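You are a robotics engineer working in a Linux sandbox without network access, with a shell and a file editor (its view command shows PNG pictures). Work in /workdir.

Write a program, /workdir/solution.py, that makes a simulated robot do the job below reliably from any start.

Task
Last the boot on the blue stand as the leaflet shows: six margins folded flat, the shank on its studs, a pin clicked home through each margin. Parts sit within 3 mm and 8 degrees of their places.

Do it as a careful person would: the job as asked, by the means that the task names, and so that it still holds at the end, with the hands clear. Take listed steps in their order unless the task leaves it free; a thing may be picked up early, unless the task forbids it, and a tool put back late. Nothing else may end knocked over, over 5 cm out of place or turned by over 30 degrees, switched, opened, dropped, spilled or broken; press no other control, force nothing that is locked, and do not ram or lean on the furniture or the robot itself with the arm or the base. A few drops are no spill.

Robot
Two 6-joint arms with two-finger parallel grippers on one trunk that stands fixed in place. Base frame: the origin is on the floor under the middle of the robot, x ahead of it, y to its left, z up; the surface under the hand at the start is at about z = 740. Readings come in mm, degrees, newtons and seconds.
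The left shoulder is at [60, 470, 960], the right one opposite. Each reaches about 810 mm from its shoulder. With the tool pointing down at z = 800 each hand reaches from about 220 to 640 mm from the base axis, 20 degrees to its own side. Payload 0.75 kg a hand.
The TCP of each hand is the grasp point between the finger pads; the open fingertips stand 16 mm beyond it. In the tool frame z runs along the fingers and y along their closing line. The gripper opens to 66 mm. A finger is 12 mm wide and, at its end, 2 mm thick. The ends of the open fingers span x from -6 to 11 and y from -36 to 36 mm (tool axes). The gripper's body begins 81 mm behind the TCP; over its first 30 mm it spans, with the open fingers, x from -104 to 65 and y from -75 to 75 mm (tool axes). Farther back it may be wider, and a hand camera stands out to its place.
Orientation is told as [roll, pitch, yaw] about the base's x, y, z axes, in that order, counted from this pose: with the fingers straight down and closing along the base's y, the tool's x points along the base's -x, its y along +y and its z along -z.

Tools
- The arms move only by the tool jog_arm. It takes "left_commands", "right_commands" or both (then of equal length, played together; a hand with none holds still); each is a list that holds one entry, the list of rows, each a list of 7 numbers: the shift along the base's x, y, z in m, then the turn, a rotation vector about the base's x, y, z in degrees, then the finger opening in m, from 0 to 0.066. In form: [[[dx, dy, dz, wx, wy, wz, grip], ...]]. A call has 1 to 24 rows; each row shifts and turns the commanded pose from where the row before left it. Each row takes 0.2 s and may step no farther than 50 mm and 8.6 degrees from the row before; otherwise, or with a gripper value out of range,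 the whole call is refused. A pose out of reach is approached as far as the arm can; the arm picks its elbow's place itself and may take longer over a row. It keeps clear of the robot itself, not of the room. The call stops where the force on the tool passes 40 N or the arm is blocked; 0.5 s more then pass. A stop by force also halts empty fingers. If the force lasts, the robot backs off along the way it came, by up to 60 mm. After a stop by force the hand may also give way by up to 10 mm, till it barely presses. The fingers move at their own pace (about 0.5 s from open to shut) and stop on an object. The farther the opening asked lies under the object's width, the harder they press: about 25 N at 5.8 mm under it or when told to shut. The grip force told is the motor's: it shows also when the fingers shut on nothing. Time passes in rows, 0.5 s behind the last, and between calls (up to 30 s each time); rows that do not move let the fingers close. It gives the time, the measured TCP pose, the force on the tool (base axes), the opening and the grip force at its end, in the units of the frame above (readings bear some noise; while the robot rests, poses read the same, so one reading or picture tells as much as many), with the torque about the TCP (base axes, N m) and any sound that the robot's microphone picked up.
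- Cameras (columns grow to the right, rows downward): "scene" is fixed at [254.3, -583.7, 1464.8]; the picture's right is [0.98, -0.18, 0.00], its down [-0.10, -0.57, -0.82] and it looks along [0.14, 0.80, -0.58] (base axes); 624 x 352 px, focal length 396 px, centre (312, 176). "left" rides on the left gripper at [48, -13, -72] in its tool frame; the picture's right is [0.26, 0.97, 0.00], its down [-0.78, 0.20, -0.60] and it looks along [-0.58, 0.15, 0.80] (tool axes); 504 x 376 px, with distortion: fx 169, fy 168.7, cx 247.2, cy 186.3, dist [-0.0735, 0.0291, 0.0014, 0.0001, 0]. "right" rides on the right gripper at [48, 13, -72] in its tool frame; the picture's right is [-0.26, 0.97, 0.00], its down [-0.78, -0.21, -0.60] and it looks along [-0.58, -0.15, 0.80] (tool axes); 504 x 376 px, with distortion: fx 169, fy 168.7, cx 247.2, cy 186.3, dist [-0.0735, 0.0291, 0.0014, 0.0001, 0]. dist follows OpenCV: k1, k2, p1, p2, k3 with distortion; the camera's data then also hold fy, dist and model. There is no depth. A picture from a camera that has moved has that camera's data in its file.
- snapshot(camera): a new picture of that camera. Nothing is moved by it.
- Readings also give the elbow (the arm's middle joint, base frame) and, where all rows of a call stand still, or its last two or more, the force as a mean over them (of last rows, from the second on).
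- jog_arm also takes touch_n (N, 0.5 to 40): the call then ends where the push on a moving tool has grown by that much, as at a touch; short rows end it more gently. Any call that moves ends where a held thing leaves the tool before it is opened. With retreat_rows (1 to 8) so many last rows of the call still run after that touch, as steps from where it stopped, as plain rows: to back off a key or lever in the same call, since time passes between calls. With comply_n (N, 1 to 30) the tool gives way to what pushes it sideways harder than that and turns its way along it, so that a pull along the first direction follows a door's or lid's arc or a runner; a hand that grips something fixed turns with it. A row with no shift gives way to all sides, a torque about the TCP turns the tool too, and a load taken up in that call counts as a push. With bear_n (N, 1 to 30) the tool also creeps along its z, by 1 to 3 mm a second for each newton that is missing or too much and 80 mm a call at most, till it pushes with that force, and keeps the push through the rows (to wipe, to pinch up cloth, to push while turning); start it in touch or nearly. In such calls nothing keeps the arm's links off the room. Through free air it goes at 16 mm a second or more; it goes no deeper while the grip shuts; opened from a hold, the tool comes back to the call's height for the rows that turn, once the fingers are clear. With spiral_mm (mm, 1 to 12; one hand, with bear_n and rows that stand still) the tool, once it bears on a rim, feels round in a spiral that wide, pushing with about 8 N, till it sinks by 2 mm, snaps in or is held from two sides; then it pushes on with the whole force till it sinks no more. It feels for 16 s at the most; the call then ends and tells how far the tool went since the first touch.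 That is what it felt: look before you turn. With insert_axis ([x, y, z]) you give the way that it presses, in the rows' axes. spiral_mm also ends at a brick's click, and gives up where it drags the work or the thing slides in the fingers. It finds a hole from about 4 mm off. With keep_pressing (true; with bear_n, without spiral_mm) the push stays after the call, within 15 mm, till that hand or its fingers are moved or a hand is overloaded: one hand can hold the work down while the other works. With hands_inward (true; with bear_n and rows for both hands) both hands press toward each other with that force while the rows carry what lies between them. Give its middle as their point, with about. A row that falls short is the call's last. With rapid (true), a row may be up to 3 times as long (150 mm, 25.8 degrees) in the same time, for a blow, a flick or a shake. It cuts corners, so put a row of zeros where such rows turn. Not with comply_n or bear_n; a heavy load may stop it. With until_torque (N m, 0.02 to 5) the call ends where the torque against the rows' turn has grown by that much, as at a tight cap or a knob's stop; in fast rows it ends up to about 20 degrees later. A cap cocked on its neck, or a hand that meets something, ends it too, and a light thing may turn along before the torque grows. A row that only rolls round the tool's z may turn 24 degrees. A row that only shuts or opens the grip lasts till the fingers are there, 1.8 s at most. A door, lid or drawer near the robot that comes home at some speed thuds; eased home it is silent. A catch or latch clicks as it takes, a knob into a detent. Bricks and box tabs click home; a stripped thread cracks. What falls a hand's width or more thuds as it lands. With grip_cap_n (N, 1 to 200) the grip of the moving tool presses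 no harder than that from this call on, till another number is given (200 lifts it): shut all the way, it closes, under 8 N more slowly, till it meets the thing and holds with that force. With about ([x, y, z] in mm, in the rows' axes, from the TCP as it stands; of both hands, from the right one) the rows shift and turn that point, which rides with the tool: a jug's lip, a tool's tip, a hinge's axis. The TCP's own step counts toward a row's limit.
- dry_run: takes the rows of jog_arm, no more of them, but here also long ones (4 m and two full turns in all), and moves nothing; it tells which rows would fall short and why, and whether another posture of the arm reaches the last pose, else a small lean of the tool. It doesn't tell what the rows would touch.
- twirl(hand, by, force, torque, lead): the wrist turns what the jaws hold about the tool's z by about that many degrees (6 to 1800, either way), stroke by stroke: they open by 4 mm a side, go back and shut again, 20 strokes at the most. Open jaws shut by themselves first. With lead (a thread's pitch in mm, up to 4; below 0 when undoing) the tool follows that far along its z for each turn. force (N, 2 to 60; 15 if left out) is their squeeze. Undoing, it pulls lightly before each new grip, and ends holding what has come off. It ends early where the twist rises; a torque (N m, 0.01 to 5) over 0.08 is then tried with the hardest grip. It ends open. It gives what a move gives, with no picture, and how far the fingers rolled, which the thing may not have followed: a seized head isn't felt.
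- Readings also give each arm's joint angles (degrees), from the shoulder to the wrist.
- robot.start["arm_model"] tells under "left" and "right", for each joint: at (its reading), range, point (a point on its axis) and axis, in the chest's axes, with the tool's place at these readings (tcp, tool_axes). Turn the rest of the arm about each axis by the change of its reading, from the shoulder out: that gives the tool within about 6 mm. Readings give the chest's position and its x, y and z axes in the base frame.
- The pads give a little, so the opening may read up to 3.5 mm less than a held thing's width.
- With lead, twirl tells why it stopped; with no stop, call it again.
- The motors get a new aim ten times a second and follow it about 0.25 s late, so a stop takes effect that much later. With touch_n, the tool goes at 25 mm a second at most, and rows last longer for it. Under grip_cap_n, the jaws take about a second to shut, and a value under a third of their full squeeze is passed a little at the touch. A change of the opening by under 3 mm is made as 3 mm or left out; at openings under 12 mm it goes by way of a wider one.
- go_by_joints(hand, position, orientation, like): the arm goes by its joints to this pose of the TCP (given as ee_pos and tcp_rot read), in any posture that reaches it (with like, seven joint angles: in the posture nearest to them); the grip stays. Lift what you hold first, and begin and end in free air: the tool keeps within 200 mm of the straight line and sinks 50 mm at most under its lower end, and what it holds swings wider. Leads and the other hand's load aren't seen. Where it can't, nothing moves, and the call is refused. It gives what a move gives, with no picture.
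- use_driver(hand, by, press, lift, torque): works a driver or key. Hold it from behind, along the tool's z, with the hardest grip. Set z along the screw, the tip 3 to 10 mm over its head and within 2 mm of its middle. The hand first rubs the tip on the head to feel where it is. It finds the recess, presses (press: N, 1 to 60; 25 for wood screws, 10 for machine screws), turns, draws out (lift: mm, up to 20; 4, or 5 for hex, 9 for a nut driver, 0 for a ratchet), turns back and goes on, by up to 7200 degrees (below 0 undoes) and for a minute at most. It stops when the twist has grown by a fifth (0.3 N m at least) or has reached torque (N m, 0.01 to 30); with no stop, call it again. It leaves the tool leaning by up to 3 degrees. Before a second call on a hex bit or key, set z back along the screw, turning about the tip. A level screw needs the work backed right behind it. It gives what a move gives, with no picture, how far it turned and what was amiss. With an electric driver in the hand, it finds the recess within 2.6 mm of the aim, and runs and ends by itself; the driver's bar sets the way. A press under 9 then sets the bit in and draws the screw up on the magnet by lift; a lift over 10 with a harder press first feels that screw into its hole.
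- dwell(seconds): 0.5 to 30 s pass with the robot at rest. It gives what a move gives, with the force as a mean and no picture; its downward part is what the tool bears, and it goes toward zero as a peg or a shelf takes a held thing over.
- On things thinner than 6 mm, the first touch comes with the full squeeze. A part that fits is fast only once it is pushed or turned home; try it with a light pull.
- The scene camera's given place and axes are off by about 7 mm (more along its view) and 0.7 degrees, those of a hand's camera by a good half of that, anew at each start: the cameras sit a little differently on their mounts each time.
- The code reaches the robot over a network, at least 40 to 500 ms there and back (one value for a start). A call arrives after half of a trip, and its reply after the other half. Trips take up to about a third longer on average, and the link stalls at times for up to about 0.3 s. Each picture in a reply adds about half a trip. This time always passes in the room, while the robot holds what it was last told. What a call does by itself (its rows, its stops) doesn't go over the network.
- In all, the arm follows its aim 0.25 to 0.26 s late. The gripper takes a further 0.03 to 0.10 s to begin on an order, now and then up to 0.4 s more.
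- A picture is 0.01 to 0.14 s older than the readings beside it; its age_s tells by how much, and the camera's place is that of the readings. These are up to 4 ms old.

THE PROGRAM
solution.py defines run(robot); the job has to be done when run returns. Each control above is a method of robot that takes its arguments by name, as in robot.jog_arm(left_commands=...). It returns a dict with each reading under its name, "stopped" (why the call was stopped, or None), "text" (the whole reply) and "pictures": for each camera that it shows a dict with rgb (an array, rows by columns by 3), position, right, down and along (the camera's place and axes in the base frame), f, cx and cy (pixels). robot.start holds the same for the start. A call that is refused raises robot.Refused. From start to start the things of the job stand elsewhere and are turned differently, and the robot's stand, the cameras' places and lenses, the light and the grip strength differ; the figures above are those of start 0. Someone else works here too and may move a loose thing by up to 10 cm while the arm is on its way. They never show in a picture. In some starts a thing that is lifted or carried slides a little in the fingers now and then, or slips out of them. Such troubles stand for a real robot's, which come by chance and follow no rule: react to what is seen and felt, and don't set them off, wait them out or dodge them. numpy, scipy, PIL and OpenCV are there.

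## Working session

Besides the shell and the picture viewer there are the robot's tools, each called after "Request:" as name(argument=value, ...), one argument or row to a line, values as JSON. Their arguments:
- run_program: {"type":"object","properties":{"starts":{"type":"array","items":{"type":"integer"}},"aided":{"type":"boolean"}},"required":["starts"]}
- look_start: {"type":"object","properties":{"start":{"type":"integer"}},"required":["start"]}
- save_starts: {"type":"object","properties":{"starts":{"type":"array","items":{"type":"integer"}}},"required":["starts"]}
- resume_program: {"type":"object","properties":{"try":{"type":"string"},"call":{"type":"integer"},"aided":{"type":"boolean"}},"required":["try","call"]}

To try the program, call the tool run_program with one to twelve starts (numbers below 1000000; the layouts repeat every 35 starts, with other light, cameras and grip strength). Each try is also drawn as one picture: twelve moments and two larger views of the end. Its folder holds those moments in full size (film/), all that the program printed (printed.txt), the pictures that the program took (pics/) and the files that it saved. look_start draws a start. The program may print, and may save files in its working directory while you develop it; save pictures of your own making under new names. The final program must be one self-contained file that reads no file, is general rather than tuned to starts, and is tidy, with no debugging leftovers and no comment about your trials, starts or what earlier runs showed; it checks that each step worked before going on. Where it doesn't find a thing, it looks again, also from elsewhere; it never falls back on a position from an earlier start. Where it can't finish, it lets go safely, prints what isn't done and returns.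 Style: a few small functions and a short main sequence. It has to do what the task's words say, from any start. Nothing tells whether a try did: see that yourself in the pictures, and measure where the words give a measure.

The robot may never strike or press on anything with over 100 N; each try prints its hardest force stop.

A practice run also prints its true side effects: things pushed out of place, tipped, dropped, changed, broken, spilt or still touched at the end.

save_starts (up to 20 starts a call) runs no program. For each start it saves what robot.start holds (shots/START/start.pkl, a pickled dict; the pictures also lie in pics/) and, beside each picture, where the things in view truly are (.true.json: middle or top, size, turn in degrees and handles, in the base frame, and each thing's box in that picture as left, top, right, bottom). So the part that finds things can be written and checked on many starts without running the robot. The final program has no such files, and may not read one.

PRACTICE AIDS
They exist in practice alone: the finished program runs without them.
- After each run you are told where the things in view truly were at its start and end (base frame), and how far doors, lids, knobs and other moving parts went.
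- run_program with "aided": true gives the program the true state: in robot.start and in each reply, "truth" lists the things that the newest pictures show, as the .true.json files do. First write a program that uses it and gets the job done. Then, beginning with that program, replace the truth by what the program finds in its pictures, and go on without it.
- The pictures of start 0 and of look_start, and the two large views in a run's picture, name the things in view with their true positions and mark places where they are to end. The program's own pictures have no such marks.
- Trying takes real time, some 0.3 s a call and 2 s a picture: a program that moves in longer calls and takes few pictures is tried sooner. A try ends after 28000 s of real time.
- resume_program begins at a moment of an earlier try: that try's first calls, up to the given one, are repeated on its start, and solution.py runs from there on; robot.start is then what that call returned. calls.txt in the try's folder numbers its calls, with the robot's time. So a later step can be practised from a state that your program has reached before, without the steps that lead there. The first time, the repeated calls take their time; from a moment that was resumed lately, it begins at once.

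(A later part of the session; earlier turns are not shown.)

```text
truly, at the start (base frame, mm): steel shank middle [443.0, -220.0, 762.0], turned -90.0 degrees; red lasting pin middle [320.0, -29.0, 746.0], turned -4.0 degrees; red lasting pin middle [557.0, -107.0, 746.0], turned 103.0 degrees; red lasting pin middle [337.0, -307.0, 746.0], turned -9.0 degrees; red lasting pin middle [275.0, -134.0, 746.0], turned -155.0 degrees; red lasting pin middle [340.0, -135.0, 746.0], turned 63.0 degrees; red lasting pin middle [551.0, -248.0, 746.0], turned 35.0 degrees; near ball margin middle [374.0, -29.0, 926.0], turned to 77.9 degrees (shut 0.0, open 80.0); near waist margin middle [380.0, 24.0, 926.0], turned to 75.9 degrees (shut 0.0, open 80.0); near heel margin middle [384.0, 77.0, 926.0], turned to 77.1 degrees (shut 0.0, open 80.0); far waist margin middle [446.0, 24.0, 926.0], turned to 74.1 degrees (shut 0.0, open 80.0); far ball margin middle [450.0, -29.0, 926.0], turned to 76.6 degrees (shut 0.0, open 80.0); far heel margin middle [442.0, 77.0, 926.0], turned to 74.5 degrees (shut 0.0, open 80.0); pin block middle [398.0, -220.0, 750.0], turned -90.0 degrees; orange heel lift middle [410.0, -470.0, 744.0], turned -88.0 degrees; black top piece middle [498.0, -470.0, 744.0], turned -98.0 degrees
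truly, at the end (base frame, mm): steel shank middle [413.0, 43.0, 919.0], turned -90.0 degrees; red lasting pin middle [437.0, 24.0, 923.0], turned 102.0 degrees; red lasting pin middle [393.0, 77.0, 923.0], turned 49.0 degrees; red lasting pin middle [433.0, 77.0, 923.0], turned 100.0 degrees; red lasting pin middle [440.0, -28.0, 923.0], turned 148.0 degrees; red lasting pin middle [384.0, -29.0, 923.0], turned 37.0 degrees; red lasting pin middle [389.0, 24.0, 923.0], turned 78.0 degrees; brown heel lift middle [319.0, -560.0, 744.0], turned -100.0 degrees; orange heel lift middle [410.0, -470.0, 744.0], turned -88.0 degrees; black top piece middle [498.0, -470.0, 744.0], turned -98.0 degrees; cream heel lift middle [500.0, -560.0, 744.0], turned -100.0 degrees; near heel margin middle [391.0, 77.0, 917.0], turned to -0.0 degrees (shut 0.0, open 80.0); pin block middle [398.0, -220.0, 750.0], turned -90.0 degrees; press bar middle [288.0, -745.0, 746.0], turned -90.0 degrees; far heel margin middle [435.0, 77.0, 917.0], turned to -0.0 degrees (shut 0.0, open 80.0)
truly, parts that move: near ball margin turns from 0 (shut) to 80 (open) degrees: 77.9 at the start, -0 to 77.9 on the way, -0 at the end; near waist margin turns from 0 (shut) to 80 (open) degrees: 75.9 at the start, -0 to 75.9 on the way, -0 at the end; near heel margin turns from 0 (shut) to 80 (open) degrees: 77.1 at the start, -0 to 77.1 on the way, -0 at the end; far waist margin turns from 0 (shut) to 80 (open) degrees: 74.1 at the start, -0 to 74.1 on the way, -0 at the end; far ball margin turns from 0 (shut) to 80 (open) degrees: 76.6 at the start, -0 to 76.6 on the way, -0 at the end; far heel margin turns from 0 (shut) to 80 (open) degrees: 74.5 at the start, -0 to 74.5 on the way, -0 at the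 end
prepare, attempt 1: the right arm is held up on its way

start 1050: the program ran to its end; ended at 1104 s after 616 calls; force stops 0; side effects: none; picture: runs/045_start1050/film.png
truly, at the start (base frame, mm): steel shank middle [493.0, 30.0, 762.0], turned -90.0 degrees; red lasting pin middle [311.0, 7.0, 746.0], turned 82.0 degrees; red lasting pin middle [383.0, -58.0, 746.0], turned 104.0 degrees; red lasting pin middle [324.0, 117.0, 746.0], turned -60.0 degrees; red lasting pin middle [454.0, -105.0, 746.0], turned -177.0 degrees; red lasting pin middle [297.0, 186.0, 746.0], turned 150.0 degrees; near waist margin middle [430.0, 274.0, 926.0], turned to 75.9 degrees (shut 0.0, open 80.0); near ball margin middle [424.0, 221.0, 926.0], turned to 77.9 degrees (shut 0.0, open 80.0); near heel margin middle [434.0, 327.0, 926.0], turned to 77.1 degrees (shut 0.0, open 80.0); far waist margin middle [496.0, 274.0, 926.0], turned to 74.1 degrees (shut 0.0, open 80.0); far heel margin middle [492.0, 327.0, 926.0], turned to 74.5 degrees (shut 0.0, open 80.0); far ball margin middle [500.0, 221.0, 926.0], turned to 76.6 degrees (shut 0.0, open 80.0); pin block middle [448.0, 30.0, 750.0], turned -90.0 degrees; orange heel lift middle [460.0, -220.0, 744.0], turned -88.0 degrees; brown heel lift middle [369.0, -310.0, 744.0], turned -100.0 degrees
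truly, at the end (base frame, mm): steel shank middle [463.0, 293.0, 919.0], turned 91.0 degrees; red lasting pin middle [487.0, 274.0, 923.0], turned 101.0 degrees; red lasting pin middle [434.0, 221.0, 923.0], turned 90.0 degrees; red lasting pin middle [439.0, 274.0, 923.0], turned 39.0 degrees; red lasting pin middle [483.0, 327.0, 923.0], turned 105.0 degrees; red lasting pin middle [443.0, 326.0, 923.0], turned 101.0 degrees; red lasting pin middle [490.0, 221.0, 923.0], turned 99.0 degrees; near heel margin middle [441.0, 327.0, 917.0], turned to -0.0 degrees (shut 0.0, open 80.0); far heel margin middle [486.0, 327.0, 917.0], turned to -0.0 degrees (shut 0.0, open 80.0); near waist margin middle [437.0, 273.0, 917.0], turned to -0.0 degrees (shut 0.0, open 80.0); far waist margin middle [489.0, 273.0, 917.0], turned to -0.0 degrees (shut 0.0, open 80.0); near ball margin middle [432.0, 221.0, 917.0], turned to -0.0 degrees (shut 0.0, open 80.0); press bar middle [338.0, -495.0, 746.0], turned -90.0 degrees; far ball margin middle [493.0, 221.0, 917.0], turned to -0.0 degrees (shut 0.0, open 80.0); brown heel lift middle [369.0, -310.0, 744.0], turned -100.0 degrees; orange heel lift middle [369.0, -680.0, 744.0], turned -83.0 degrees
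truly, parts that move: near waist margin turns from 0 (shut) to 80 (open) degrees: 75.9 at the start, -0 to 75.9 on the way, -0 at the end; near ball margin turns from 0 (shut) to 80 (open) degrees: 77.9 at the start, -0 to 77.9 on the way, -0 at the end; near heel margin turns from 0 (shut) to 80 (open) degrees: 77.1 at the start, -0 to 77.1 on the way, -0 at the end; far waist margin turns from 0 (shut) to 80 (open) degrees: 74.1 at the start, -0 to 74.1 on the way, -0 at the end; far heel margin turns from 0 (shut) to 80 (open) degrees: 74.5 at the start, -0 to 74.5 on the way, -0 at the end; far ball margin turns from 0 (shut) to 80 (open) degrees: 76.6 at the start, -0 to 76.6 on the way, -0 at the end
set_pin, attempt 1: a pin is not plain to see
```

View /workdir/runs/045_start1040/film.png

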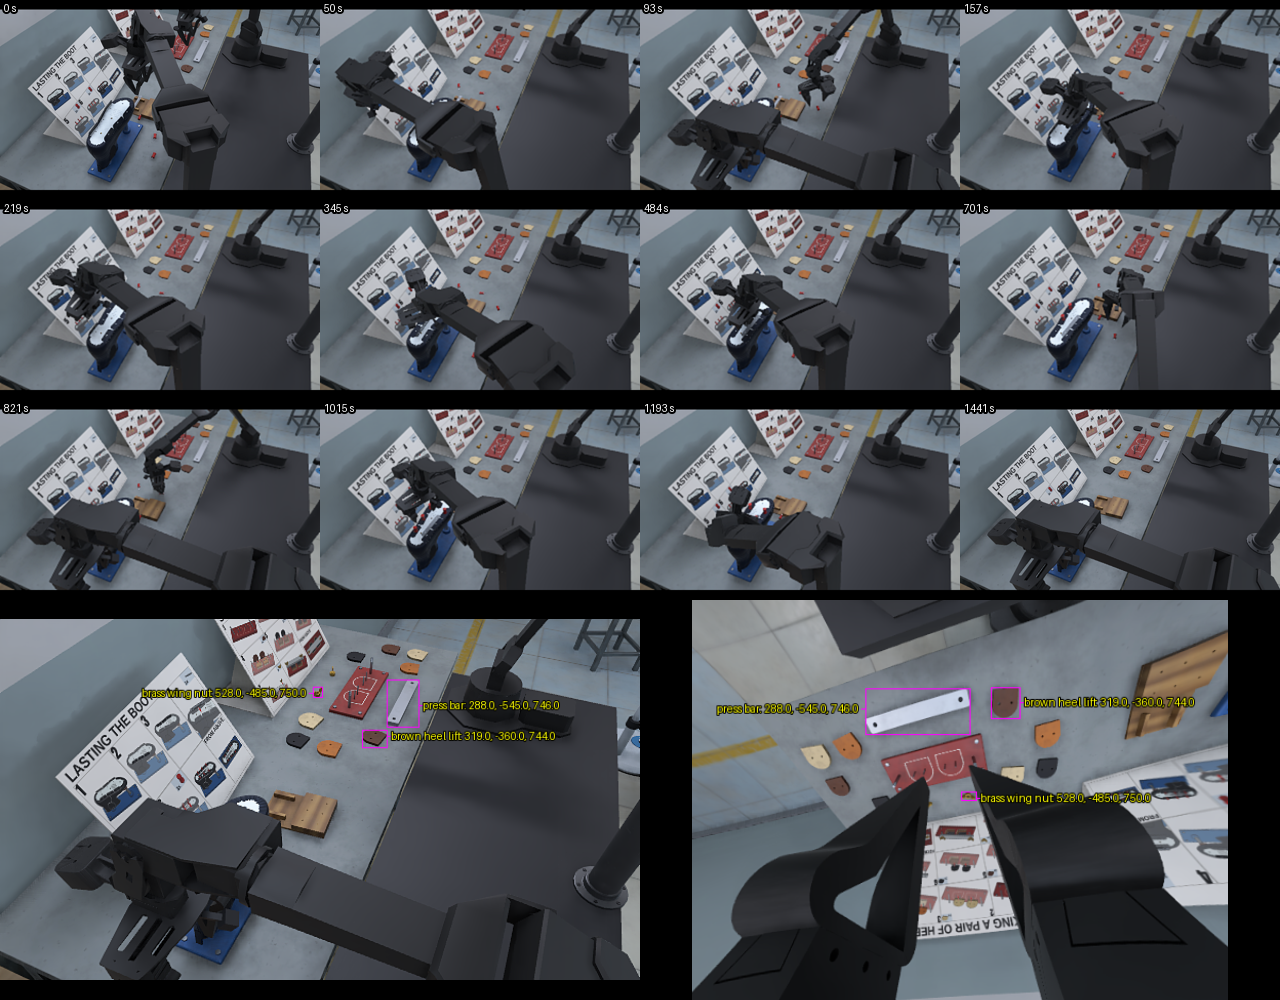

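```bash
cd /workdir && ls runs/045_start1040 runs/045_start1040/pics | head -150; cat runs/045_start1040/printed.txt; head -5 runs/045_start1040/calls.txt | cut -c1-300; grep -n -i "stop" runs/045_start1049/calls.txt | cut -c1-300 | head; grep -n -i "stop" runs/045_start1044/calls.txt | cut -c1-300 | head
```

```text
runs/045_start1040:
calls.txt
film
film.png
pics
printed.txt
solution.py

runs/045_start1040/pics:
000_left.json
000_left.png
000_right.json
000_right.png
000_scene.json
000_scene.png
004_left.json
004_left.png
006_left.json
006_left.png
009_left.json
009_left.png
012_left.json
012_left.png
014_left.json
014_left.png
017_left.json
017_left.png
019_left.json
019_left.png
022_left.json
022_left.png
025_left.json
025_left.png
027_left.json
027_left.png
030_left.json
030_left.png
032_left.json
032_left.png
035_left.json
035_left.png
038_left.json
038_left.png
040_left.json
040_left.png
043_left.json
043_left.png
045_left.json
045_left.png
049_right.json
049_right.png
052_right.json
052_right.png
054_right.json
054_right.png
057_right.json
057_right.png
059_right.json
059_right.png
062_right.json
062_right.png
066_right.json
066_right.png
069_right.json
069_right.png
071_right.json
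071_right.png
074_right.json
074_right.png
117_left.json
117_left.png
162_left.json
162_left.png
166_left.json
166_left.png
169_left.json
169_left.png
173_left.json
173_left.png
190_left.json
190_left.png
228_left.json
228_left.png
230_left.json
230_left.png
232_left.json
232_left.png
240_left.json
240_left.png
242_left.json
242_left.png
245_left.json
245_left.png
247_left.json
247_left.png
249_left.json
249_left.png
251_left.json
251_left.png
253_left.json
253_left.png
255_left.json
255_left.png
258_left.json
258_left.png
261_right.json
261_right.png
263_right.json
263_right.png
265_right.json
265_right.png
267_right.json
267_right.png
272_left.json
272_left.png
274_left.json
274_left.png
276_left.json
276_left.png
289_left.json
289_left.png
319_left.json
319_left.png
321_left.json
321_left.png
323_left.json
323_left.png
326_left.json
326_left.png
330_left.json
330_left.png
335_right.json
335_right.png
361_left.json
361_left.png
364_left.json
364_left.png
367_left.json
367_left.png
384_left.json
384_left.png
397_left.json
397_left.png
407_left.json
407_left.png
409_left.json
409_left.png
412_left.json
412_left.png
429_left.json
set_shank, attempt 1: the shank is not on its studs
set_pin, attempt 1: the pin has slipped
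1 3.8 s jog_arm
2 6.1 s jog_arm
3 6.3 s snapshot
4 10.1 s jog_arm
5 10.3 s snapshot
```

```bash
cd /workdir && ls runs/045_start1040/pics | grep png | tr '\n' ' '; cat > dev/mont.py <<'EOF'
import sys, cv2, numpy as np
d=sys.argv[1]; out=sys.argv[2]; names=sys.argv[3:]
ims=[]
for n in names:
    im=cv2.imread(f'{d}/pics/{n}.png')
    im=cv2.resize(im,(504,376))
    cv2.putText(im,n,(5,20),0,0.7,(0,255,255),2)
    ims.append(im)
while len(ims)%3: ims.append(np.zeros_like(ims[0]))
cv2.imwrite(out,np.vstack([np.hstack(ims[i:i+3]) for i in range(0,len(ims),3)]))
EOF
python dev/mont.py runs/045_start1040 /tmp/m1.png 190_left 228_left 230_left 232_left 272_left 289_left 319_left 321_left 323_left
```

```text
000_left.png 000_right.png 000_scene.png 004_left.png 006_left.png 009_left.png 012_left.png 014_left.png 017_left.png 019_left.png 022_left.png 025_left.png 027_left.png 030_left.png 032_left.png 035_left.png 038_left.png 040_left.png 043_left.png 045_left.png 049_right.png 052_right.png 054_right.png 057_right.png 059_right.png 062_right.png 066_right.png 069_right.png 071_right.png 074_right.png 117_left.png 162_left.png 166_left.png 169_left.png 173_left.png 190_left.png 228_left.png 230_left.png 232_left.png 240_left.png 242_left.png 245_left.png 247_left.png 249_left.png 251_left.png 253_left.png 255_left.png 258_left.png 261_right.png 263_right.png 265_right.png 267_right.png 272_left.png 274_left.png 276_left.png 289_left.png 319_left.png 321_left.png 323_left.png 326_left.png 330_left.png 335_right.png 361_left.png 364_left.png 367_left.png 384_left.png 397_left.png 407_left.png 409_left.png 412_left.png 429_left.png 440_left.png 451_left.png 454_left.png 458_left.png 461_left.png 479_left.png 489_left.png 501_left.png 504_left.png 509_right.png 538_left.png 541_left.png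 544_left.png 558_left.png 567_left.png 576_left.png 579_left.png 583_right.png 617_left.png 620_left.png 622_left.png 624_left.png 626_left.png 628_left.png 630_left.png 632_left.png 634_left.png 637_right.png 639_right.png 641_right.png 643_right.png 645_right.png 649_right.png 652_right.png 683_left.png 686_left.png 688_left.png 691_left.png 705_left.png 719_left.png 733_left.png 738_left.png 740_left.png 772_left.png 775_left.png 780_right.png 812_left.png 814_left.png 818_left.png 837_left.png 849_left.png 858_left.png 860_left.png 862_left.png 
```

View /tmp/m1.png

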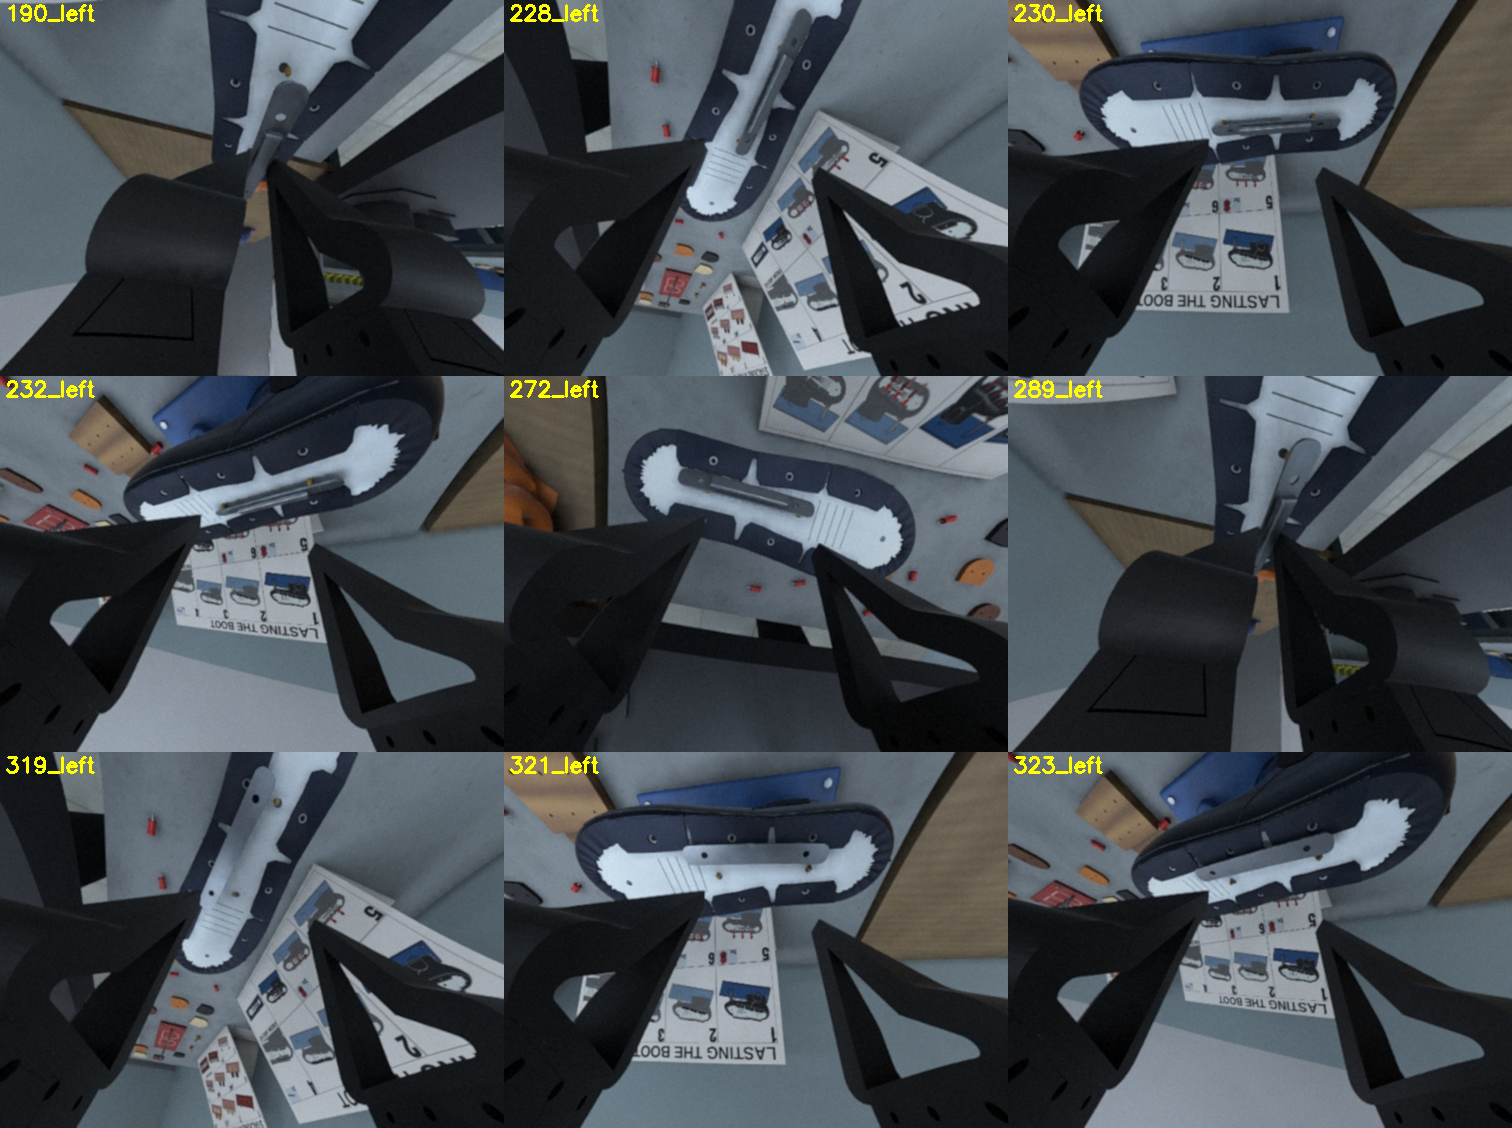

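```bash
cd /workdir && cat src/p1_arm.py src/p2*.py
```

```text
"""Last the boot: fold six margins, set the shank on its studs, click six pins home.

Lengths are in mm, angles in degrees, forces in N. The arms first calibrate themselves with their hand cameras;
everything is then looked at again just before it is touched. The left hand works on the boot, and the right hand
lays within its reach what lies too far off. The main sequence is run(), at the end.
"""
from collections import namedtuple
from heapq import heappop, heappush
from itertools import combinations, product

import cv2
import numpy as np
from scipy import linalg, ndimage, optimize

RAD = np.pi / 180
ORIGIN, UP = np.zeros(3), np.array([0, 0, 1.])
# Heights: of the table, of a pin in the block's tray, of the shank on its rails and of the insole.
TABLE, TRAY, RAILS, SOLE = 740., 752., 762., 916.


class Trouble(Exception):
    """A step did not come off."""


# ---------------------------------------------------------------- geometry

def rx(a):
    c, s = np.cos(a * RAD), np.sin(a * RAD)
    return np.array([[1, 0, 0], [0, c, -s], [0, s, c]])


def ry(a):
    c, s = np.cos(a * RAD), np.sin(a * RAD)
    return np.array([[c, 0, s], [0, 1, 0], [-s, 0, c]])


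def rz(a):
    c, s = np.cos(a * RAD), np.sin(a * RAD)
    return np.array([[c, -s, 0], [s, c, 0], [0, 0, 1]])


def turn(vector):
    return cv2.Rodrigues(np.asarray(vector, float) * RAD)[0]


def rotvec(R):
    return cv2.Rodrigues(R)[0].ravel() / RAD


def norm(v):
    return np.linalg.norm(v, axis=-1)


def unit(v):
    return np.asarray(v, float) / norm(v)[..., None]


def bearing(v):
    return np.arctan2(v[1], v[0]) / RAD


def attitude(heading, tilt):
    """Tool axes with a level closing line; tilt > 0 leans the fingertips ahead, camera side low."""
    return rz(heading) @ ry(-tilt) @ np.diag([-1., 1., -1.])


class Pose(namedtuple('Pose', 'at axes')):
    """A place and three axes (the columns). A part's first axis runs along it, a pin's to its point."""

    def __call__(self, local):
        return self.at + np.asarray(local, float) @ self.axes.T

    def __mul__(self, other):
        return Pose(self(other.at), self.axes @ other.axes)

    def inverse(self):
        return Pose(-self.at @ self.axes, self.axes.T)

    def moved(self, shift):
        return Pose(self.at + shift, self.axes)


# ---------------------------------------------------------------- the arms

SHOULDER = {'left': np.array([60, 470, 960.]), 'right': np.array([60, -470, 960.])}
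UPPER, BEND, FORE, HAND = 305.94, 11.31, 300., 199.8
FLANGE = np.array([[0, 0, 1.], [0, 1, 0], [-1, 0, 0]])
LOW, HIGH = np.array([[-170, -100, 8, -160, 8, -168.], [170, 70, 150, 160, 120, 168.]])
SOFT = np.array([0.5, 0.26, 0.15, 1., 0.3, 1.])      # degrees that each joint gives per N m
TIP = np.array([3.4, 0, 16.])                        # middle of the fingers' ends, tool frame
TIP_EDGE = np.array([4.9, 0, 0])                     # from there to a fingertip's corner


def chain(shoulder, q):
    """The tool's pose, and a point and the direction of each joint's axis."""
    waist = rz(q[0])
    forearm = waist @ ry(q[1] + q[2] - 90)
    rolled = forearm @ rx(q[3])
    axes = rolled @ ry(q[4]) @ rx(q[5]) @ FLANGE
    elbow = shoulder + UPPER * (waist @ ry(q[1] + BEND))[:, 2]
    wrist = elbow + FORE * forearm[:, 0]
    return (Pose(wrist + HAND * axes[:, 2], axes), np.array([shoulder, shoulder, elbow, wrist, wrist, wrist]),
            np.array([UP, waist[:, 1], waist[:, 1], forearm[:, 0], rolled[:, 1], axes[:, 2]]))


def jacobian(q, point=(0, 0, 0)):
    tool, places, axes = chain(ORIGIN, q)
    return np.vstack([np.cross(axes, tool(point) - places).T * RAD, axes.T])


def joints_for(shoulder, tool):
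    """Joint angles for a tool pose; None if it is out of reach."""
    w = tool([0, 0, -HAND]) - shoulder
    d = norm(w)
    if not 120 < d < UPPER + FORE - 6:
        return None
    waist = bearing(w)
    upper = (np.arctan2(norm(w[:2]), w[2]) - np.arccos((UPPER**2 + d**2 - FORE**2) / (2 * UPPER * d))) / RAD - BEND
    elbow = np.arccos((d**2 - UPPER**2 - FORE**2) / (2 * UPPER * FORE)) / RAD + BEND
    M = (rz(waist) @ ry(upper + elbow - 90)).T @ tool.axes @ FLANGE.T
    q = np.array([waist, upper, elbow, bearing([-M[2, 0], M[1, 0]]),
                  np.arccos(np.clip(M[0, 0], -1, 1)) / RAD, bearing([M[0, 2], M[0, 1]])])
    return q if (q > LOW).all() and (q < HIGH).all() else None


def slack(q):
    """How far each joint's aim lies from where it rests, and its play in friction to either side."""
    tool, places, _ = chain(ORIGIN, q)
    load = 9.81e-3 * norm((0.74 * places[2] + 1.21 * places[3] + 76 * tool.axes[:, 2])[:2])
    return (np.array([0, -0.05 - 0.13 * load, -0.1, 0, 0, 0]),
            np.array([0.13, 0.5 + 0.08 * load, 0.45, 0.17, 0.24, 0.13]))


def corner(tool):
    """The lower corner of the fingers' ends, tool frame."""
    return TIP - np.sign(tool.axes[2, 0]) * TIP_EDGE


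def placed(point, at, axes):
    """The tool pose with these axes that has this point of the tool at that place."""
    return Pose(at - axes @ point, axes)


class Arm:
    """One arm. `error` is its calibration: joint offsets, the camera's shift and turn, the shoulder's shift."""

    def __init__(self, robot, side):
        self.robot, self.side = robot, side
        self.error, self.opening, self.way = np.zeros(15), 66., np.zeros(6)
        self.kind, self.held = None, None        # what it carries, and that part's pose in the tool frame
        self.clicked, self.greys = False, []     # whether its pin has clicked, the middle colours of its pictures
        self.read(robot.start)
        self.aim = self.raw + slack(self.raw)[0]
        picture = robot.start['pictures'][side]
        U, _, V = np.linalg.svd(np.array([picture['right'], picture['down'], picture['along']]).T)
        self.mount = Pose(np.array([48.4, -12.6 if side == 'left' else 12.6, -72.4]), self.tool.axes.T @ U @ V)

    @property
    def q(self):
        return self.raw + self.error[:6]

    @property
    def shoulder(self):
        return SHOULDER[self.side] + self.error[12:]

    @property
    def tool(self):
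        return chain(self.shoulder, self.q)[0]

    def read(self, reply):
        side = self.side
        q = np.delete(reply[side + '_joint angles'], 2) * ([-1, 1, 1, -1, 1, -1] if side == 'left' else 1)
        tool, J = chain(SHOULDER[side], q)[0], jacobian(q)
        roll, pitch, yaw = reply[side + '_tcp_rot']
        axes = rz(yaw) @ ry(pitch) @ rx(roll) @ attitude(0, 0)
        miss = np.r_[reply[side + '_ee_pos'] - tool.at, rotvec(axes @ tool.axes.T)]
        self.raw = q + np.linalg.solve(J.T @ J + np.eye(6), J.T @ miss)
        self.width = reply[side + '_gripper_width']
        text = reply.get('text', '')
        self.stopped = reply.get('stopped') or 'out of reach' in text
        self.clicked |= 'heard: snap' in text

    def send(self, aims, hold=0):
        """Lead the motors through these joint aims, then stand still for some rows."""
        rows, last = [], chain(ORIGIN, self.aim)[0]
        for aim in aims:
            tool = chain(ORIGIN, aim)[0]
            shift, spin = tool.at - last.at, rotvec(tool.axes @ last.axes.T)
            n = int(max(norm(shift) / 48, norm(spin) / 8.3)) + 1
            rows += [[*map(float, shift / n / 1000), *map(float, spin / n), self.opening / 1000]] * n
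            last, self.aim = tool, aim
        rows += [[0.] * 6 + [self.opening / 1000]] * hold
        for first in range(0, len(rows), 24):
            self.read(self.robot.jog_arm(**{self.side + '_commands': [rows[first:first + 24]]}))
            if self.stopped:
                self.aim = self.raw.copy()
                return

    def follow(self, path, hold=0, touching=False):
        """Go through these joint angles, aiming ahead of each joint by its sag and friction."""
        before, reached, aim, aims = self.q, self.q, self.aim, []
        for q in path:
            sag, play = slack(q)
            moves = np.abs(q - reached) > 0.05
            self.way = np.where(moves, np.sign(q - reached), self.way)
            reached = np.where(moves, q, reached)
            aim = np.where(moves, q - self.error[:6] + sag + self.way * play, aim)
            aims.append(aim)
        self.send(aims, hold)
        if not touching and not self.stopped:
            sag, play = slack(self.q)
            lead = self.aim - self.raw - sag
            usual = np.where(np.abs(self.q - before) > 0.15, self.way * play, lead.clip(-play, play))
            self.aim = self.aim - 0.7 * (lead - usual)

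    def joints(self, tool):
        q = joints_for(self.shoulder, tool)
        if q is None:
            raise Trouble('the %s arm does not reach that far' % self.side)
        return q

    def glide(self, goal, step=6., touching=False):
        """Go to a tool pose along a straight line. A stretched arm's friction may stop it on the way."""
        for _ in range(3):
            start = self.tool.at
            n = int(norm(goal.at - start) / step) + 1
            self.follow([self.joints(Pose(start + (goal.at - start) * k / n, goal.axes)) for k in range(1, n + 1)],
                        touching=touching)
            if touching or not self.stopped:
                return
        raise Trouble('the %s hand is held up' % self.side)

    def nudge(self, point, at, touching=False):
        """Bring a point of the tool a few mm on, sparing the stiff joints a change of direction."""
        J, miss = jacobian(self.q, point)[:3], at - self.tool(point)
        ease = np.array([1, 0.15, 0.5, 1.5, 2, 0.3])
        for _ in range(2):
            step = ease * (J.T @ np.linalg.solve(J @ np.diag(ease) @ J.T + 0.02 * np.eye(3), miss))
            ease = ease * np.where(step * self.way < 0, [0.6, 0.05, 0.2, 0.7, 0.6, 1], 1)
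        self.follow([self.q + step], touching=touching)

    def settle(self, goal, point=TIP, within=0.5):
        """Bring a point of the tool to where it is in the goal pose, in free air. Asks less with each try."""
        q, stops = self.joints(goal), 0
        for count in range(10):
            miss, askew = norm(goal(point) - self.tool(point)), norm(rotvec(goal.axes @ self.tool.axes.T))
            if miss > 4 or askew > 1.6:
                self.follow([q])
            elif miss > within + 0.025 * count ** 2:
                self.nudge(point, goal(point))
            else:
                return
            stops += bool(self.stopped)
            if stops > 1:
                raise Trouble('the %s hand is held up' % self.side)

    def press(self, force, point, ahead=0.5, aside=ORIGIN):
        """Push with a point of the tool, shift it by `aside`, and go on by `ahead` if what it touches gives way."""
        J = jacobian(self.q, point)
        sag, play = slack(self.q)
        along, across = np.linalg.solve(J.T @ J + 1e-3 * np.eye(6), J[:3].T @ np.c_[unit(force), aside]).T
        self.way = np.sign(along + across)
        aim = self.raw + sag + ((along + across) / 0.03).clip(-1, 1) * play + along * ahead + across
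        aim += SOFT * (J[:3].T @ force) / RAD / 1000
        self.send([(self.aim + aim) / 2, aim], hold=1)

    def touch(self, point, force=6.):
        """Let a point of the tool sink till it rests on something, at most a little past the table. Gives its height there."""
        for _ in range(6):
            height = self.tool(point)[2]
            self.press(-force * UP, point, ahead=1.)
            if not TABLE - 7 < self.tool(point)[2] < height - 0.4:
                break
        return self.tool(point)[2]

    def relax(self):
        self.send([self.raw + slack(self.raw)[0]], hold=1)

    def rise(self, height=30):
        """Ease off and go straight up."""
        self.relax()
        self.glide(self.tool.moved(height * UP), step=min(12, height / 2))

    def grip(self, opening):
        if opening != self.opening:
            self.opening = float(opening)
            self.send([], hold=3)

    def snap(self):
        return View(self, self.robot.snapshot(camera=self.side)['pictures'][self.side])


# ---------------------------------------------------------------- keeping clear of things

# Balls that cover the gripper: x, y, z in the tool frame, radius, and the gap to keep.
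HAND_BALLS = np.array([[-78, 0, -112, 30, 12], [-95, 0, -135, 32, 12], [-45, 0, -125, 28, 12], [0, 50, -100, 26, 12],
                       [0, -50, -100, 26, 12], [0, 0, -105, 35, 12], [46, 0, -88, 21, 12], [0, 0, -150, 35, 15]])
FINGER_BALLS = np.array([[0.8, 1, 13, 2.2, 1.5], [6, 1, 13, 2.2, 1.5], [3, 3, 4, 5, 2], [2, 8, -12, 10, 4],
                         [0, 15, -40, 18, 8], [0, 20, -68, 23, 10]])
# Boxes: low corner, high corner, rounding. The boot, its stand and the neighbouring workplaces are told from
# the middle of the sole, toe to -y; the pin block from the middle of the shank on its rails, x along the shank.
STAND_BOXES = [([-46, -135, -66], [46, 112, 1], 20), ([-40, -10, -176], [40, 115, -40], 25),
               ([-9, -101, -176], [9, -83, -50], 9), ([-48, -150, -186], [48, 120, -167], 0),
               ([-150, -1000, -186], [150, -462, -160], 0), ([-35, -880, -186], [35, -660, -40], 0),
               ([-250, 270, -186], [300, 800, -100], 0)]
UPRIGHT_BOX = ([-42, -80, -10], [42, 80, 24], 4)
BLOCK_BOXES = [([-52, -120, -32], [52, -48, -2], 0), ([-52, -48, -32], [52, 30, -16], 0),
               ([-35, -27, -22], [-27, 27, -2], 0), ([27, -27, -22], [35, 27, -2], 0)]
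# The robot's own platform, its mast and the feet of its arms, in the base frame.
BODY_BOXES = [([-400, -700, 765], [186, 700, 842], 0), ([-200, -70, 800], [70, 70, 1600], 20),
              ([-30, 380, 700], [150, 560, 1030], 80), ([-30, -560, 700], [150, -380, 1030], 80)]
PIN_BOX = ([-9, -9, -7], [9, 9, 7], 6)


class Room:
    """The two arms and what is known of the table."""

    def __init__(self, robot):
        self.left, self.right = self.arms = Arm(robot, 'left'), Arm(robot, 'right')
        self.boot, self.block, self.shank = None, None, None
        self.block_home = None               # where the block stood, once it has been drawn nearer
        self.pins, self.pinned = [], []      # the loose pins' places, the numbers of the holes that have a pin
        self.folded, self.seated = False, False
        self.rounds, self.gatherings = 0, 0  # how often a step was begun anew, and how often a far pin was gone for
        self.tried, self.mishaps = [], []    # places where a pin was gone for, tool poses at which a grip went wrong

    def other(self, arm):
        return self.right if arm is self.left else self.left

    def obstacles(self, but=None, arm=None):
        """A function that tells how far points are from all things except the pin at `but`, and from this arm."""
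        boxes = [(Pose(ORIGIN, np.eye(3)), box) for box in BODY_BOXES]
        boxes += [(self.boot, box) for box in STAND_BOXES + [UPRIGHT_BOX] * (not self.folded)] if self.boot else []
        boxes += [(self.block, box) for box in BLOCK_BOXES] if self.block else []
        pins = self.pins + [self.boot(DOTS[k] + 17 * UP) for k in self.pinned]
        boxes += [(Pose(pin, np.eye(3)), PIN_BOX) for pin in pins if but is None or norm(pin - but) > 14]
        if arm:
            middles, radii, wanted = balls(arm, arm.q, arm.width)
            boxes += [(Pose(at, np.eye(3)), ([-r] * 3, [r] * 3, r)) for at, r in zip(middles, radii + 2 * wanted)]
        foot = max([self.boot.at[0] + 115] + [pin[0] + 45 for pin in self.pins]) if self.boot else 560
        middle = np.array([pose(np.add(low, high) / 2) for pose, (low, high, _) in boxes])
        axes = np.array([pose.axes for pose, _ in boxes])
        half = np.array([[np.subtract(high, low) / 2 - rounding] for _, (low, high, rounding) in boxes])
        rounding = np.array([box[2:] for _, box in boxes])

        def distance(points):
            height = points[:, 2] - TABLE
            leaflet = np.maximum(0.86 * (foot - points[:, 0]) + 0.51 * height, height - 270)
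            out = np.abs((points - middle[:, None]) @ axes) - half
            to_boxes = norm(np.maximum(out, 0)) + np.minimum(out.max(2), 0) - rounding
            return np.vstack([height, leaflet, to_boxes]).min(0)
        return distance

    def overhang(self, point):
        """How far a point is too near the table's front edge for a thing that may fall."""
        return max(0., self.boot.at[0] - 165 - point[0])


def balls(arm, q, opening):
    """Middles, radii and wanted gaps of the balls that cover hand and forearm."""
    tool, places, _ = chain(arm.shoulder, q)
    finger = FINGER_BALLS + [0, opening / 2, 0, 0, 0]
    table = np.vstack([finger, finger * [1, -1, 1, 1, 1], HAND_BALLS])
    forearm = np.linspace(places[3], places[2], 7)
    return np.vstack([tool(table[:, :3]), forearm]), np.r_[table[:, 3], [33] * 7], np.r_[table[:, 4], [15] * 7]


def stretch(arm, tool):
    return norm(tool([0, 0, -HAND]) - arm.shoulder)


def strain(arm, tool, distance, opening, margin=0.):
    """How awkward a tool pose is: stretched, near a joint's end or near an obstacle. inf if impossible."""
    q = joints_for(arm.shoulder, tool)
    if q is None:
        return np.inf
    middles, radii, wanted = balls(arm, q, opening)
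    gaps = distance(middles) - radii
    if gaps.min() < margin - 3:
        return np.inf
    return ((max(0, stretch(arm, tool) - 520) / 25) ** 2 + (max(0, 30 - q[4]) / 8) ** 2 + (max(0, abs(q[3]) - 100) / 15) ** 2
            + ((np.maximum(0, 8 - np.minimum(q - LOW, HIGH - q)) / 3) ** 2).sum()
            + 4 * (np.maximum(0, 1 - (gaps - margin) / wanted) ** 2).sum())


def cheapest(options, trouble):
    """The option with the lowest cost, which is its first entry."""
    best = min(options, key=lambda option: option[0], default=[np.inf])
    if best[0] == np.inf:
        raise Trouble(trouble)
    return best


def lifted(arm, q):
    """Postures over and round this one, drawn in as far as is needed, to pass things by."""
    tool = chain(arm.shoulder, q)[0]
    inward = unit((arm.shoulder - tool.at) * [1, 1, 0])
    found = [np.r_[q[0], -15, 95, q[3:]], np.r_[q[0], -15, 95, 0, 90, q[5]]]
    ways = np.array([inward, np.cross(UP, inward), UP])
    for rise, pull, aside in ((50, 0, 0), (110, 0, 0), (190, 0, 0), (20, 70, 0), (120, 90, 0), (240, 60, 0),
                              (40, 0, 40), (40, 0, -40)):
        options = (tool.moved([pull + more, aside, rise] @ ways) for more in (0, 12, 25, 50, 90))
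        found += [joints_for(arm.shoulder, pose) for pose in options if stretch(arm, pose) < max(565, stretch(arm, tool))][:1]
    return [q for q in found if q is not None]


def steps(a, b):
    """Joint angles from a to b, a row's worth apart."""
    start, end = chain(ORIGIN, a)[0], chain(ORIGIN, b)[0]
    n = int(max(np.abs(b - a).max() / 6, norm(end.at - start.at) / 28, norm(rotvec(end.axes @ start.axes.T)) / 6)) + 1
    return list(np.linspace(a, b, n + 1)[1:])


def route(arm, room, goal):
    """The cheapest clear way to these joint angles, by way of other postures where that is better."""
    distance = room.obstacles(arm=room.other(arm))
    stops = [arm.q, goal] + lifted(arm, arm.q) + lifted(arm, goal)

    def gap(q):
        middles, radii, _ = balls(arm, q, max(arm.width, arm.opening))
        load = distance((chain(arm.shoulder, q)[0] * arm.held)(arm.kind.ends)).min() - 3 if arm.held else np.inf
        return min((distance(middles) - radii).min(), load)
    least = min(5, gap(arm.q) - 3, gap(goal) - 3)

    def risk(path):
        gaps = np.array([gap(q) for q in path])
        overhang = sum(room.overhang(chain(arm.shoulder, q)[0].at) for q in path) if arm.held else 0
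        return np.inf if gaps.min() < least else ((np.maximum(0, 30 - gaps) / 5) ** 2).sum() + overhang / 10
    queue, done = [(0, 0, False, (0, 0))], set()
    while queue:
        guess, cost, checked, way = heappop(queue)
        if way[-1] in done or cost == np.inf:
            continue
        if not checked:
            more = risk(steps(stops[way[-2]], stops[way[-1]]))
            heappush(queue, (guess + more, cost + more, True, way))
        elif way[-1] == 1:
            path = [q for i, j in zip(way[1:], way[2:]) for q in steps(stops[i], stops[j])]
            before = path[-2] if len(path) > 1 else arm.q
            return path[:-1] + [before + (goal - before) * part for part in (0.55, 0.87, 1)]
        else:
            done.add(way[-1])
            for k in set(range(len(stops))) - done:
                further = cost + len(steps(stops[way[-1]], stops[k])) + 3
                heappush(queue, (further + len(steps(stops[k], goal)), further, False, way + (k,)))
    raise Trouble('the %s arm finds no clear way' % arm.side)


def drive(arm, room, tool):
    goal = arm.joints(tool)
    for _ in range(4):
        arm.follow(route(arm, room, goal), hold=1)
        if not arm.stopped and norm(arm.tool.at - tool.at) < 15:
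            return
    raise Trouble('the %s arm is held up on its way' % arm.side)


def park(arm, room):
    home = Pose(arm.shoulder + [230, 0, 90], attitude(0, 0))
    if norm(arm.tool.at - home.at) > 40:
        drive(arm, room, home)


def travel(arm, room, tool):
    """Take the tool to a pose through free air, with the other arm out of the way."""
    park(room.other(arm), room)
    drive(arm, room, tool)
```

```bash
cd /workdir && ls src dev; wc -l src/p*.py; cat src/p3*.py
```

```text
dev:
V.pkl
a10.py
a11.py
a12.py
a13.py
a14.py
a2.py
a3.py
a3b.py
a4.py
a5.py
a6.py
a7.py
a8.py
a9.py
b1.py
b10.py
b11.py
b2.py
b3.py
b4.py
b5.py
b6.py
b7.py
b8.py
b9.py
c1.py
cam.py
core.py
dry.py
e1.py
e10.py
e2.py
e3.py
e4.py
e5.py
e6.py
e7.py
e8.py
e9.py
ed.py
ex.py
ex2.py
ex3.py
kin.py
lay.py
m1.py
m2.py
m3.py
mont.py
off.py
plot.py
r1.py
r10.py
r11.py
r12.py
r13.py
r14.py
r15.py
r16.py
r17.py
r18.py
r19.py
r2.py
r20.py
r21.py
r22.py
r23.py
r24.py
r25.py
r26.py
r27.py
r3.py
r4.py
r5.py
r6.py
r7.py
r8.py
r9.py
s1.py
s2.py
s3.py
s4.py
sh.py
sum.sh
track.py
xlib.py

src:
dbg.py
lib.py
p1_arm.py
p2_room.py
p3_see.py
p4_cal.py
p5_find.py
p6_handle.py
p7_job.py
t1.py
t2.py
t3.py
t4.py
t5.py
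  292 src/p1_arm.py
  177 src/p2_room.py
  180 src/p3_see.py
  134 src/p4_cal.py
  228 src/p5_find.py
  371 src/p6_handle.py
  289 src/p7_job.py
 1671 total
# ---------------------------------------------------------------- seeing

SIGHT = np.array([-0.26, 0, 0.966])      # the middle of the camera's free view past the fingers, tool frame
# The insole's holes (near toe to heel, far toe to heel), the tack in its toe and its studs, told like the boot's boxes.
DOTS = np.array([[-29.1, -52.8, 0], [-23.8, 0.2, 0], [-19.7, 52.7, 0], [27.4, -52.9, 0], [24.1, 0.1, 0],
                 [20.5, 52.6, 0], [0.6, -91.4, -1], [0.23, -14.4, 3], [0.45, 52.6, 3]])


class View:
    """A hand camera's picture, scaled so that the table is a middle grey. Its place follows the arm's calibration."""

    def __init__(self, arm, picture):
        self.arm, self.raw, rgb = arm, arm.raw.copy(), np.asarray(picture['rgb'], np.float32)
        arm.greys.append(np.median(rgb[:len(rgb) // 2], (0, 1)))
        self.rgb = np.float32(rgb * 115 / np.median(arm.greys, 0).clip(1))
        self.lens = np.array([[picture['f'], 0, picture['cx'] - 0.5],
                              [0, picture.get('fy', picture['f']), picture['cy'] - 0.5], [0, 0, 1]])
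        self.dist = np.array(picture.get('dist', np.zeros(5)), float)

    def camera(self, error=None):
        error, mount = self.arm.error if error is None else error, self.arm.mount
        tool = chain(SHOULDER[self.arm.side] + error[12:], self.raw + error[:6])[0]
        return tool * Pose(mount.at + error[6:9], mount.axes @ turn(error[9:12]))

    def rays(self, pixels):
        """Directions in the camera's frame, scaled to a depth of 1."""
        seen = (np.reshape(pixels, (-1, 2)) - self.lens[:2, 2]) / np.diag(self.lens)[:2]
        flat = seen
        for _ in range(12):
            flat = flat + seen - self.distorted(flat)
        return np.c_[flat, np.ones(len(flat))]

    def distorted(self, flat):
        k1, k2, p1, p2, k3 = self.dist
        x, y = flat[..., 0], flat[..., 1]
        r = np.minimum(x * x + y * y, 4.5)
        gain = 1 + r * (k1 + r * (k2 + r * k3))
        return np.stack([x * gain + 2 * p1 * x * y + p2 * (r + 2 * x * x),
                         y * gain + p1 * (r + 2 * y * y) + 2 * p2 * x * y], -1)

    def flat(self, points):
        local = self.camera().inverse()(points)
        return local[..., :2] / np.maximum(local[..., 2:], 1e-3)

    def pixels(self, points):
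        return self.distorted(self.flat(points)) * np.diag(self.lens)[:2] + self.lens[:2, 2]

    def colours(self, points):
        """The picture's colours at these places (rows by columns by 3); black outside it."""
        pixels = self.pixels(points).clip(-9, 9999).astype(np.float32)
        return cv2.remap(self.rgb, pixels[..., 0], pixels[..., 1], cv2.INTER_LINEAR)

    def on_level(self, rays, height):
        camera = self.camera()
        rays = rays @ camera.axes.T
        return camera.at + rays * ((height - camera.at[2]) / np.minimum(rays[:, 2:], -1e-3))


def level_grid(middle, half, cell):
    """Places on a level rectangle, rows along x."""
    x, y = (np.arange(-h, h + cell, cell) for h in half)
    return middle + np.stack(np.meshgrid(x, y, [0.], indexing='ij'), -1)[:, :, 0]


def dark_dots(view):
    """Rays to the small dark dots on white ground."""
    grey = view.rgb.mean(2)
    ground = cv2.morphologyEx(grey, cv2.MORPH_CLOSE, cv2.getStructuringElement(cv2.MORPH_ELLIPSE, (9, 9)))
    darkest = (grey == cv2.erode(grey, np.ones((5, 5)))) & (grey < 0.86 * ground) & (ground > 120)
    found = []
    for row, column in np.argwhere(darkest[7:-7, 7:-7]):
        patch = grey[row:row + 15, column:column + 15]
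        shade = 0.4 * patch[7, 7] + 0.6 * ground[row + 7, column + 7] - patch
        labels, _ = ndimage.label(shade > 0, np.ones((3, 3)))
        dot = labels == labels[7, 7]
        if dot.sum() == dot[1:-1, 1:-1].sum():
            found.append(np.add(ndimage.center_of_mass(shade * dot), [row, column])[::-1])
    return view.rays(found)


Blob = namedtuple('Blob', 'view ray size outline')


def redness(colours):
    red, green, blue = np.moveaxis(colours, -1, 0)
    return np.minimum(red - green, red - 2 * green + blue)


def red_blobs(view):
    """The whole red patches: the ray to the middle, the solid angle and the outline at a depth of 1."""
    chroma = redness(view.rgb)
    labels, _ = ndimage.label(ndimage.binary_dilation(cv2.blur(chroma / (view.rgb[..., 0] + 20), (2, 2)) > 0.3))
    found = []
    for k, box in enumerate(ndimage.find_objects(labels), 1):
        if any(s.start < 2 or s.stop > n - 2 or s.stop - s.start > 130 for s, n in zip(box, labels.shape)):
            continue
        box = tuple(slice(s.start - 2, s.stop + 2) for s in box)
        patch = chroma[box] * ndimage.binary_dilation(labels[box] == k)
        cover = patch / np.maximum(cv2.dilate(patch, np.ones((5, 5))), 0.3 * patch.max() + 1)
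        mask = cv2.resize(cover, None, fx=6, fy=6, interpolation=cv2.INTER_LINEAR) > 0.5
        contours = cv2.findContours(mask.astype(np.uint8), cv2.RETR_EXTERNAL, cv2.CHAIN_APPROX_SIMPLE)[0]
        if mask.sum() < 36 * 5:
            continue
        hull = cv2.convexHull(max(contours, key=cv2.contourArea))[:, 0]
        outline = view.rays((hull + 0.5) / 6 - 0.5 + [box[1].start, box[0].start])[:, :2]
        m = cv2.moments((outline * 100).astype(np.float32))
        if m['m00'] > 0:
            ray = np.array([m['m10'] / m['m00'] / 100, m['m01'] / m['m00'] / 100, 1])
            found.append(Blob(view, ray, m['m00'] / 1e4 / norm(ray) ** 3, outline))
    return found


def pin_sized(blob, point):
    return 70 < blob.size * norm(point - blob.view.camera().at) ** 2 < 380


def triangulate(views):
    """The places of the pins that two or more of these pictures agree on, the surest first."""
    blobs = [blob for view in views for blob in red_blobs(view)]
    eyes = np.array([blob.view.camera().at for blob in blobs])
    rays = np.array([unit(blob.view.camera().axes @ blob.ray) for blob in blobs])

    def meeting(ids):
        across = np.eye(3) - rays[ids, :, None] * rays[ids, None]
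        return np.linalg.solve(across.sum(0) + 1e-9 * np.eye(3), np.einsum('nij,nj->i', across, eyes[ids]))

    def witnesses(point):
        miss = norm(np.cross(point - eyes, rays)) / (3 + 0.012 * norm(point - eyes))
        return [(k, miss[k]) for k in np.flatnonzero(miss < 1) if pin_sized(blobs[k], point)]
    options = []
    for i, j in combinations(range(len(blobs)), 2):
        if blobs[i].view is not blobs[j].view and rays[i] @ rays[j] < 0.99:
            point = meeting([i, j])
            if -8 < point[2] - TABLE < 40 or 0 < point[2] - SOLE < 25:
                seen = witnesses(point)
                options.append((sum(1.5 - miss for _, miss in seen) - abs(point[2] - TABLE - 6) / 400, [k for k, _ in seen]))
    pins, used = [], set()
    for _, ids in sorted(options, reverse=True):
        if len({blobs[k].view for k in ids}) >= 2 and not used & set(ids):
            used |= set(ids)
            point = meeting(ids)
            if all(norm(point - other) > 14 for other in pins):
                pins.append(point)
    return pins


def viewpoint(arm, room, target, far, prefer, margin=20.):
    """The cost and the pose of a clear place for the tool that shows the target from about that far."""
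    distance, best = room.obstacles(but=target), (np.inf, None)
    for heading, tilt, farther in product(range(-180, 180, 20), range(-30, 61, 10), (1, 1.4, 2)):
        tool = placed(arm.mount.at + far * farther * SIGHT, target, attitude(heading, tilt))
        cost = prefer(tool) + 8 * (farther - 1)
        if cost < best[0]:
            line = np.linspace(target, tool(arm.mount.at), 16)[3:]
            cost += strain(arm, tool, distance, 66, margin) + 3 * np.maximum(0, 1 - distance(line) / 12).sum()
            best = min(best, (cost, tool), key=lambda option: option[0])
    return best


def look(arm, room, target, far, prefer, margin=20.):
    _, tool = cheapest([viewpoint(arm, room, target, far, prefer, margin)], 'the %s camera gets no view' % arm.side)
    arm.opening = 66.
    travel(arm, room, tool)
    return arm.snap()


def held_like(heading, tilt):
    return lambda tool: (norm(rotvec(tool.axes @ attitude(heading, tilt).T)) / 14) ** 2


def from_above(target, earlier):
    """Prefer steep views that differ from the earlier ones."""
    sights = np.array([unit(target - view.camera().at) for view in earlier]).reshape(-1, 3)

    def prefer(tool):
        sight = tool.axes @ SIGHT
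        return 12 * (1 + sight[2]) + 25 * (np.maximum(0, 0.7 - norm(sights - sight)) ** 2).sum()
    return prefer
```

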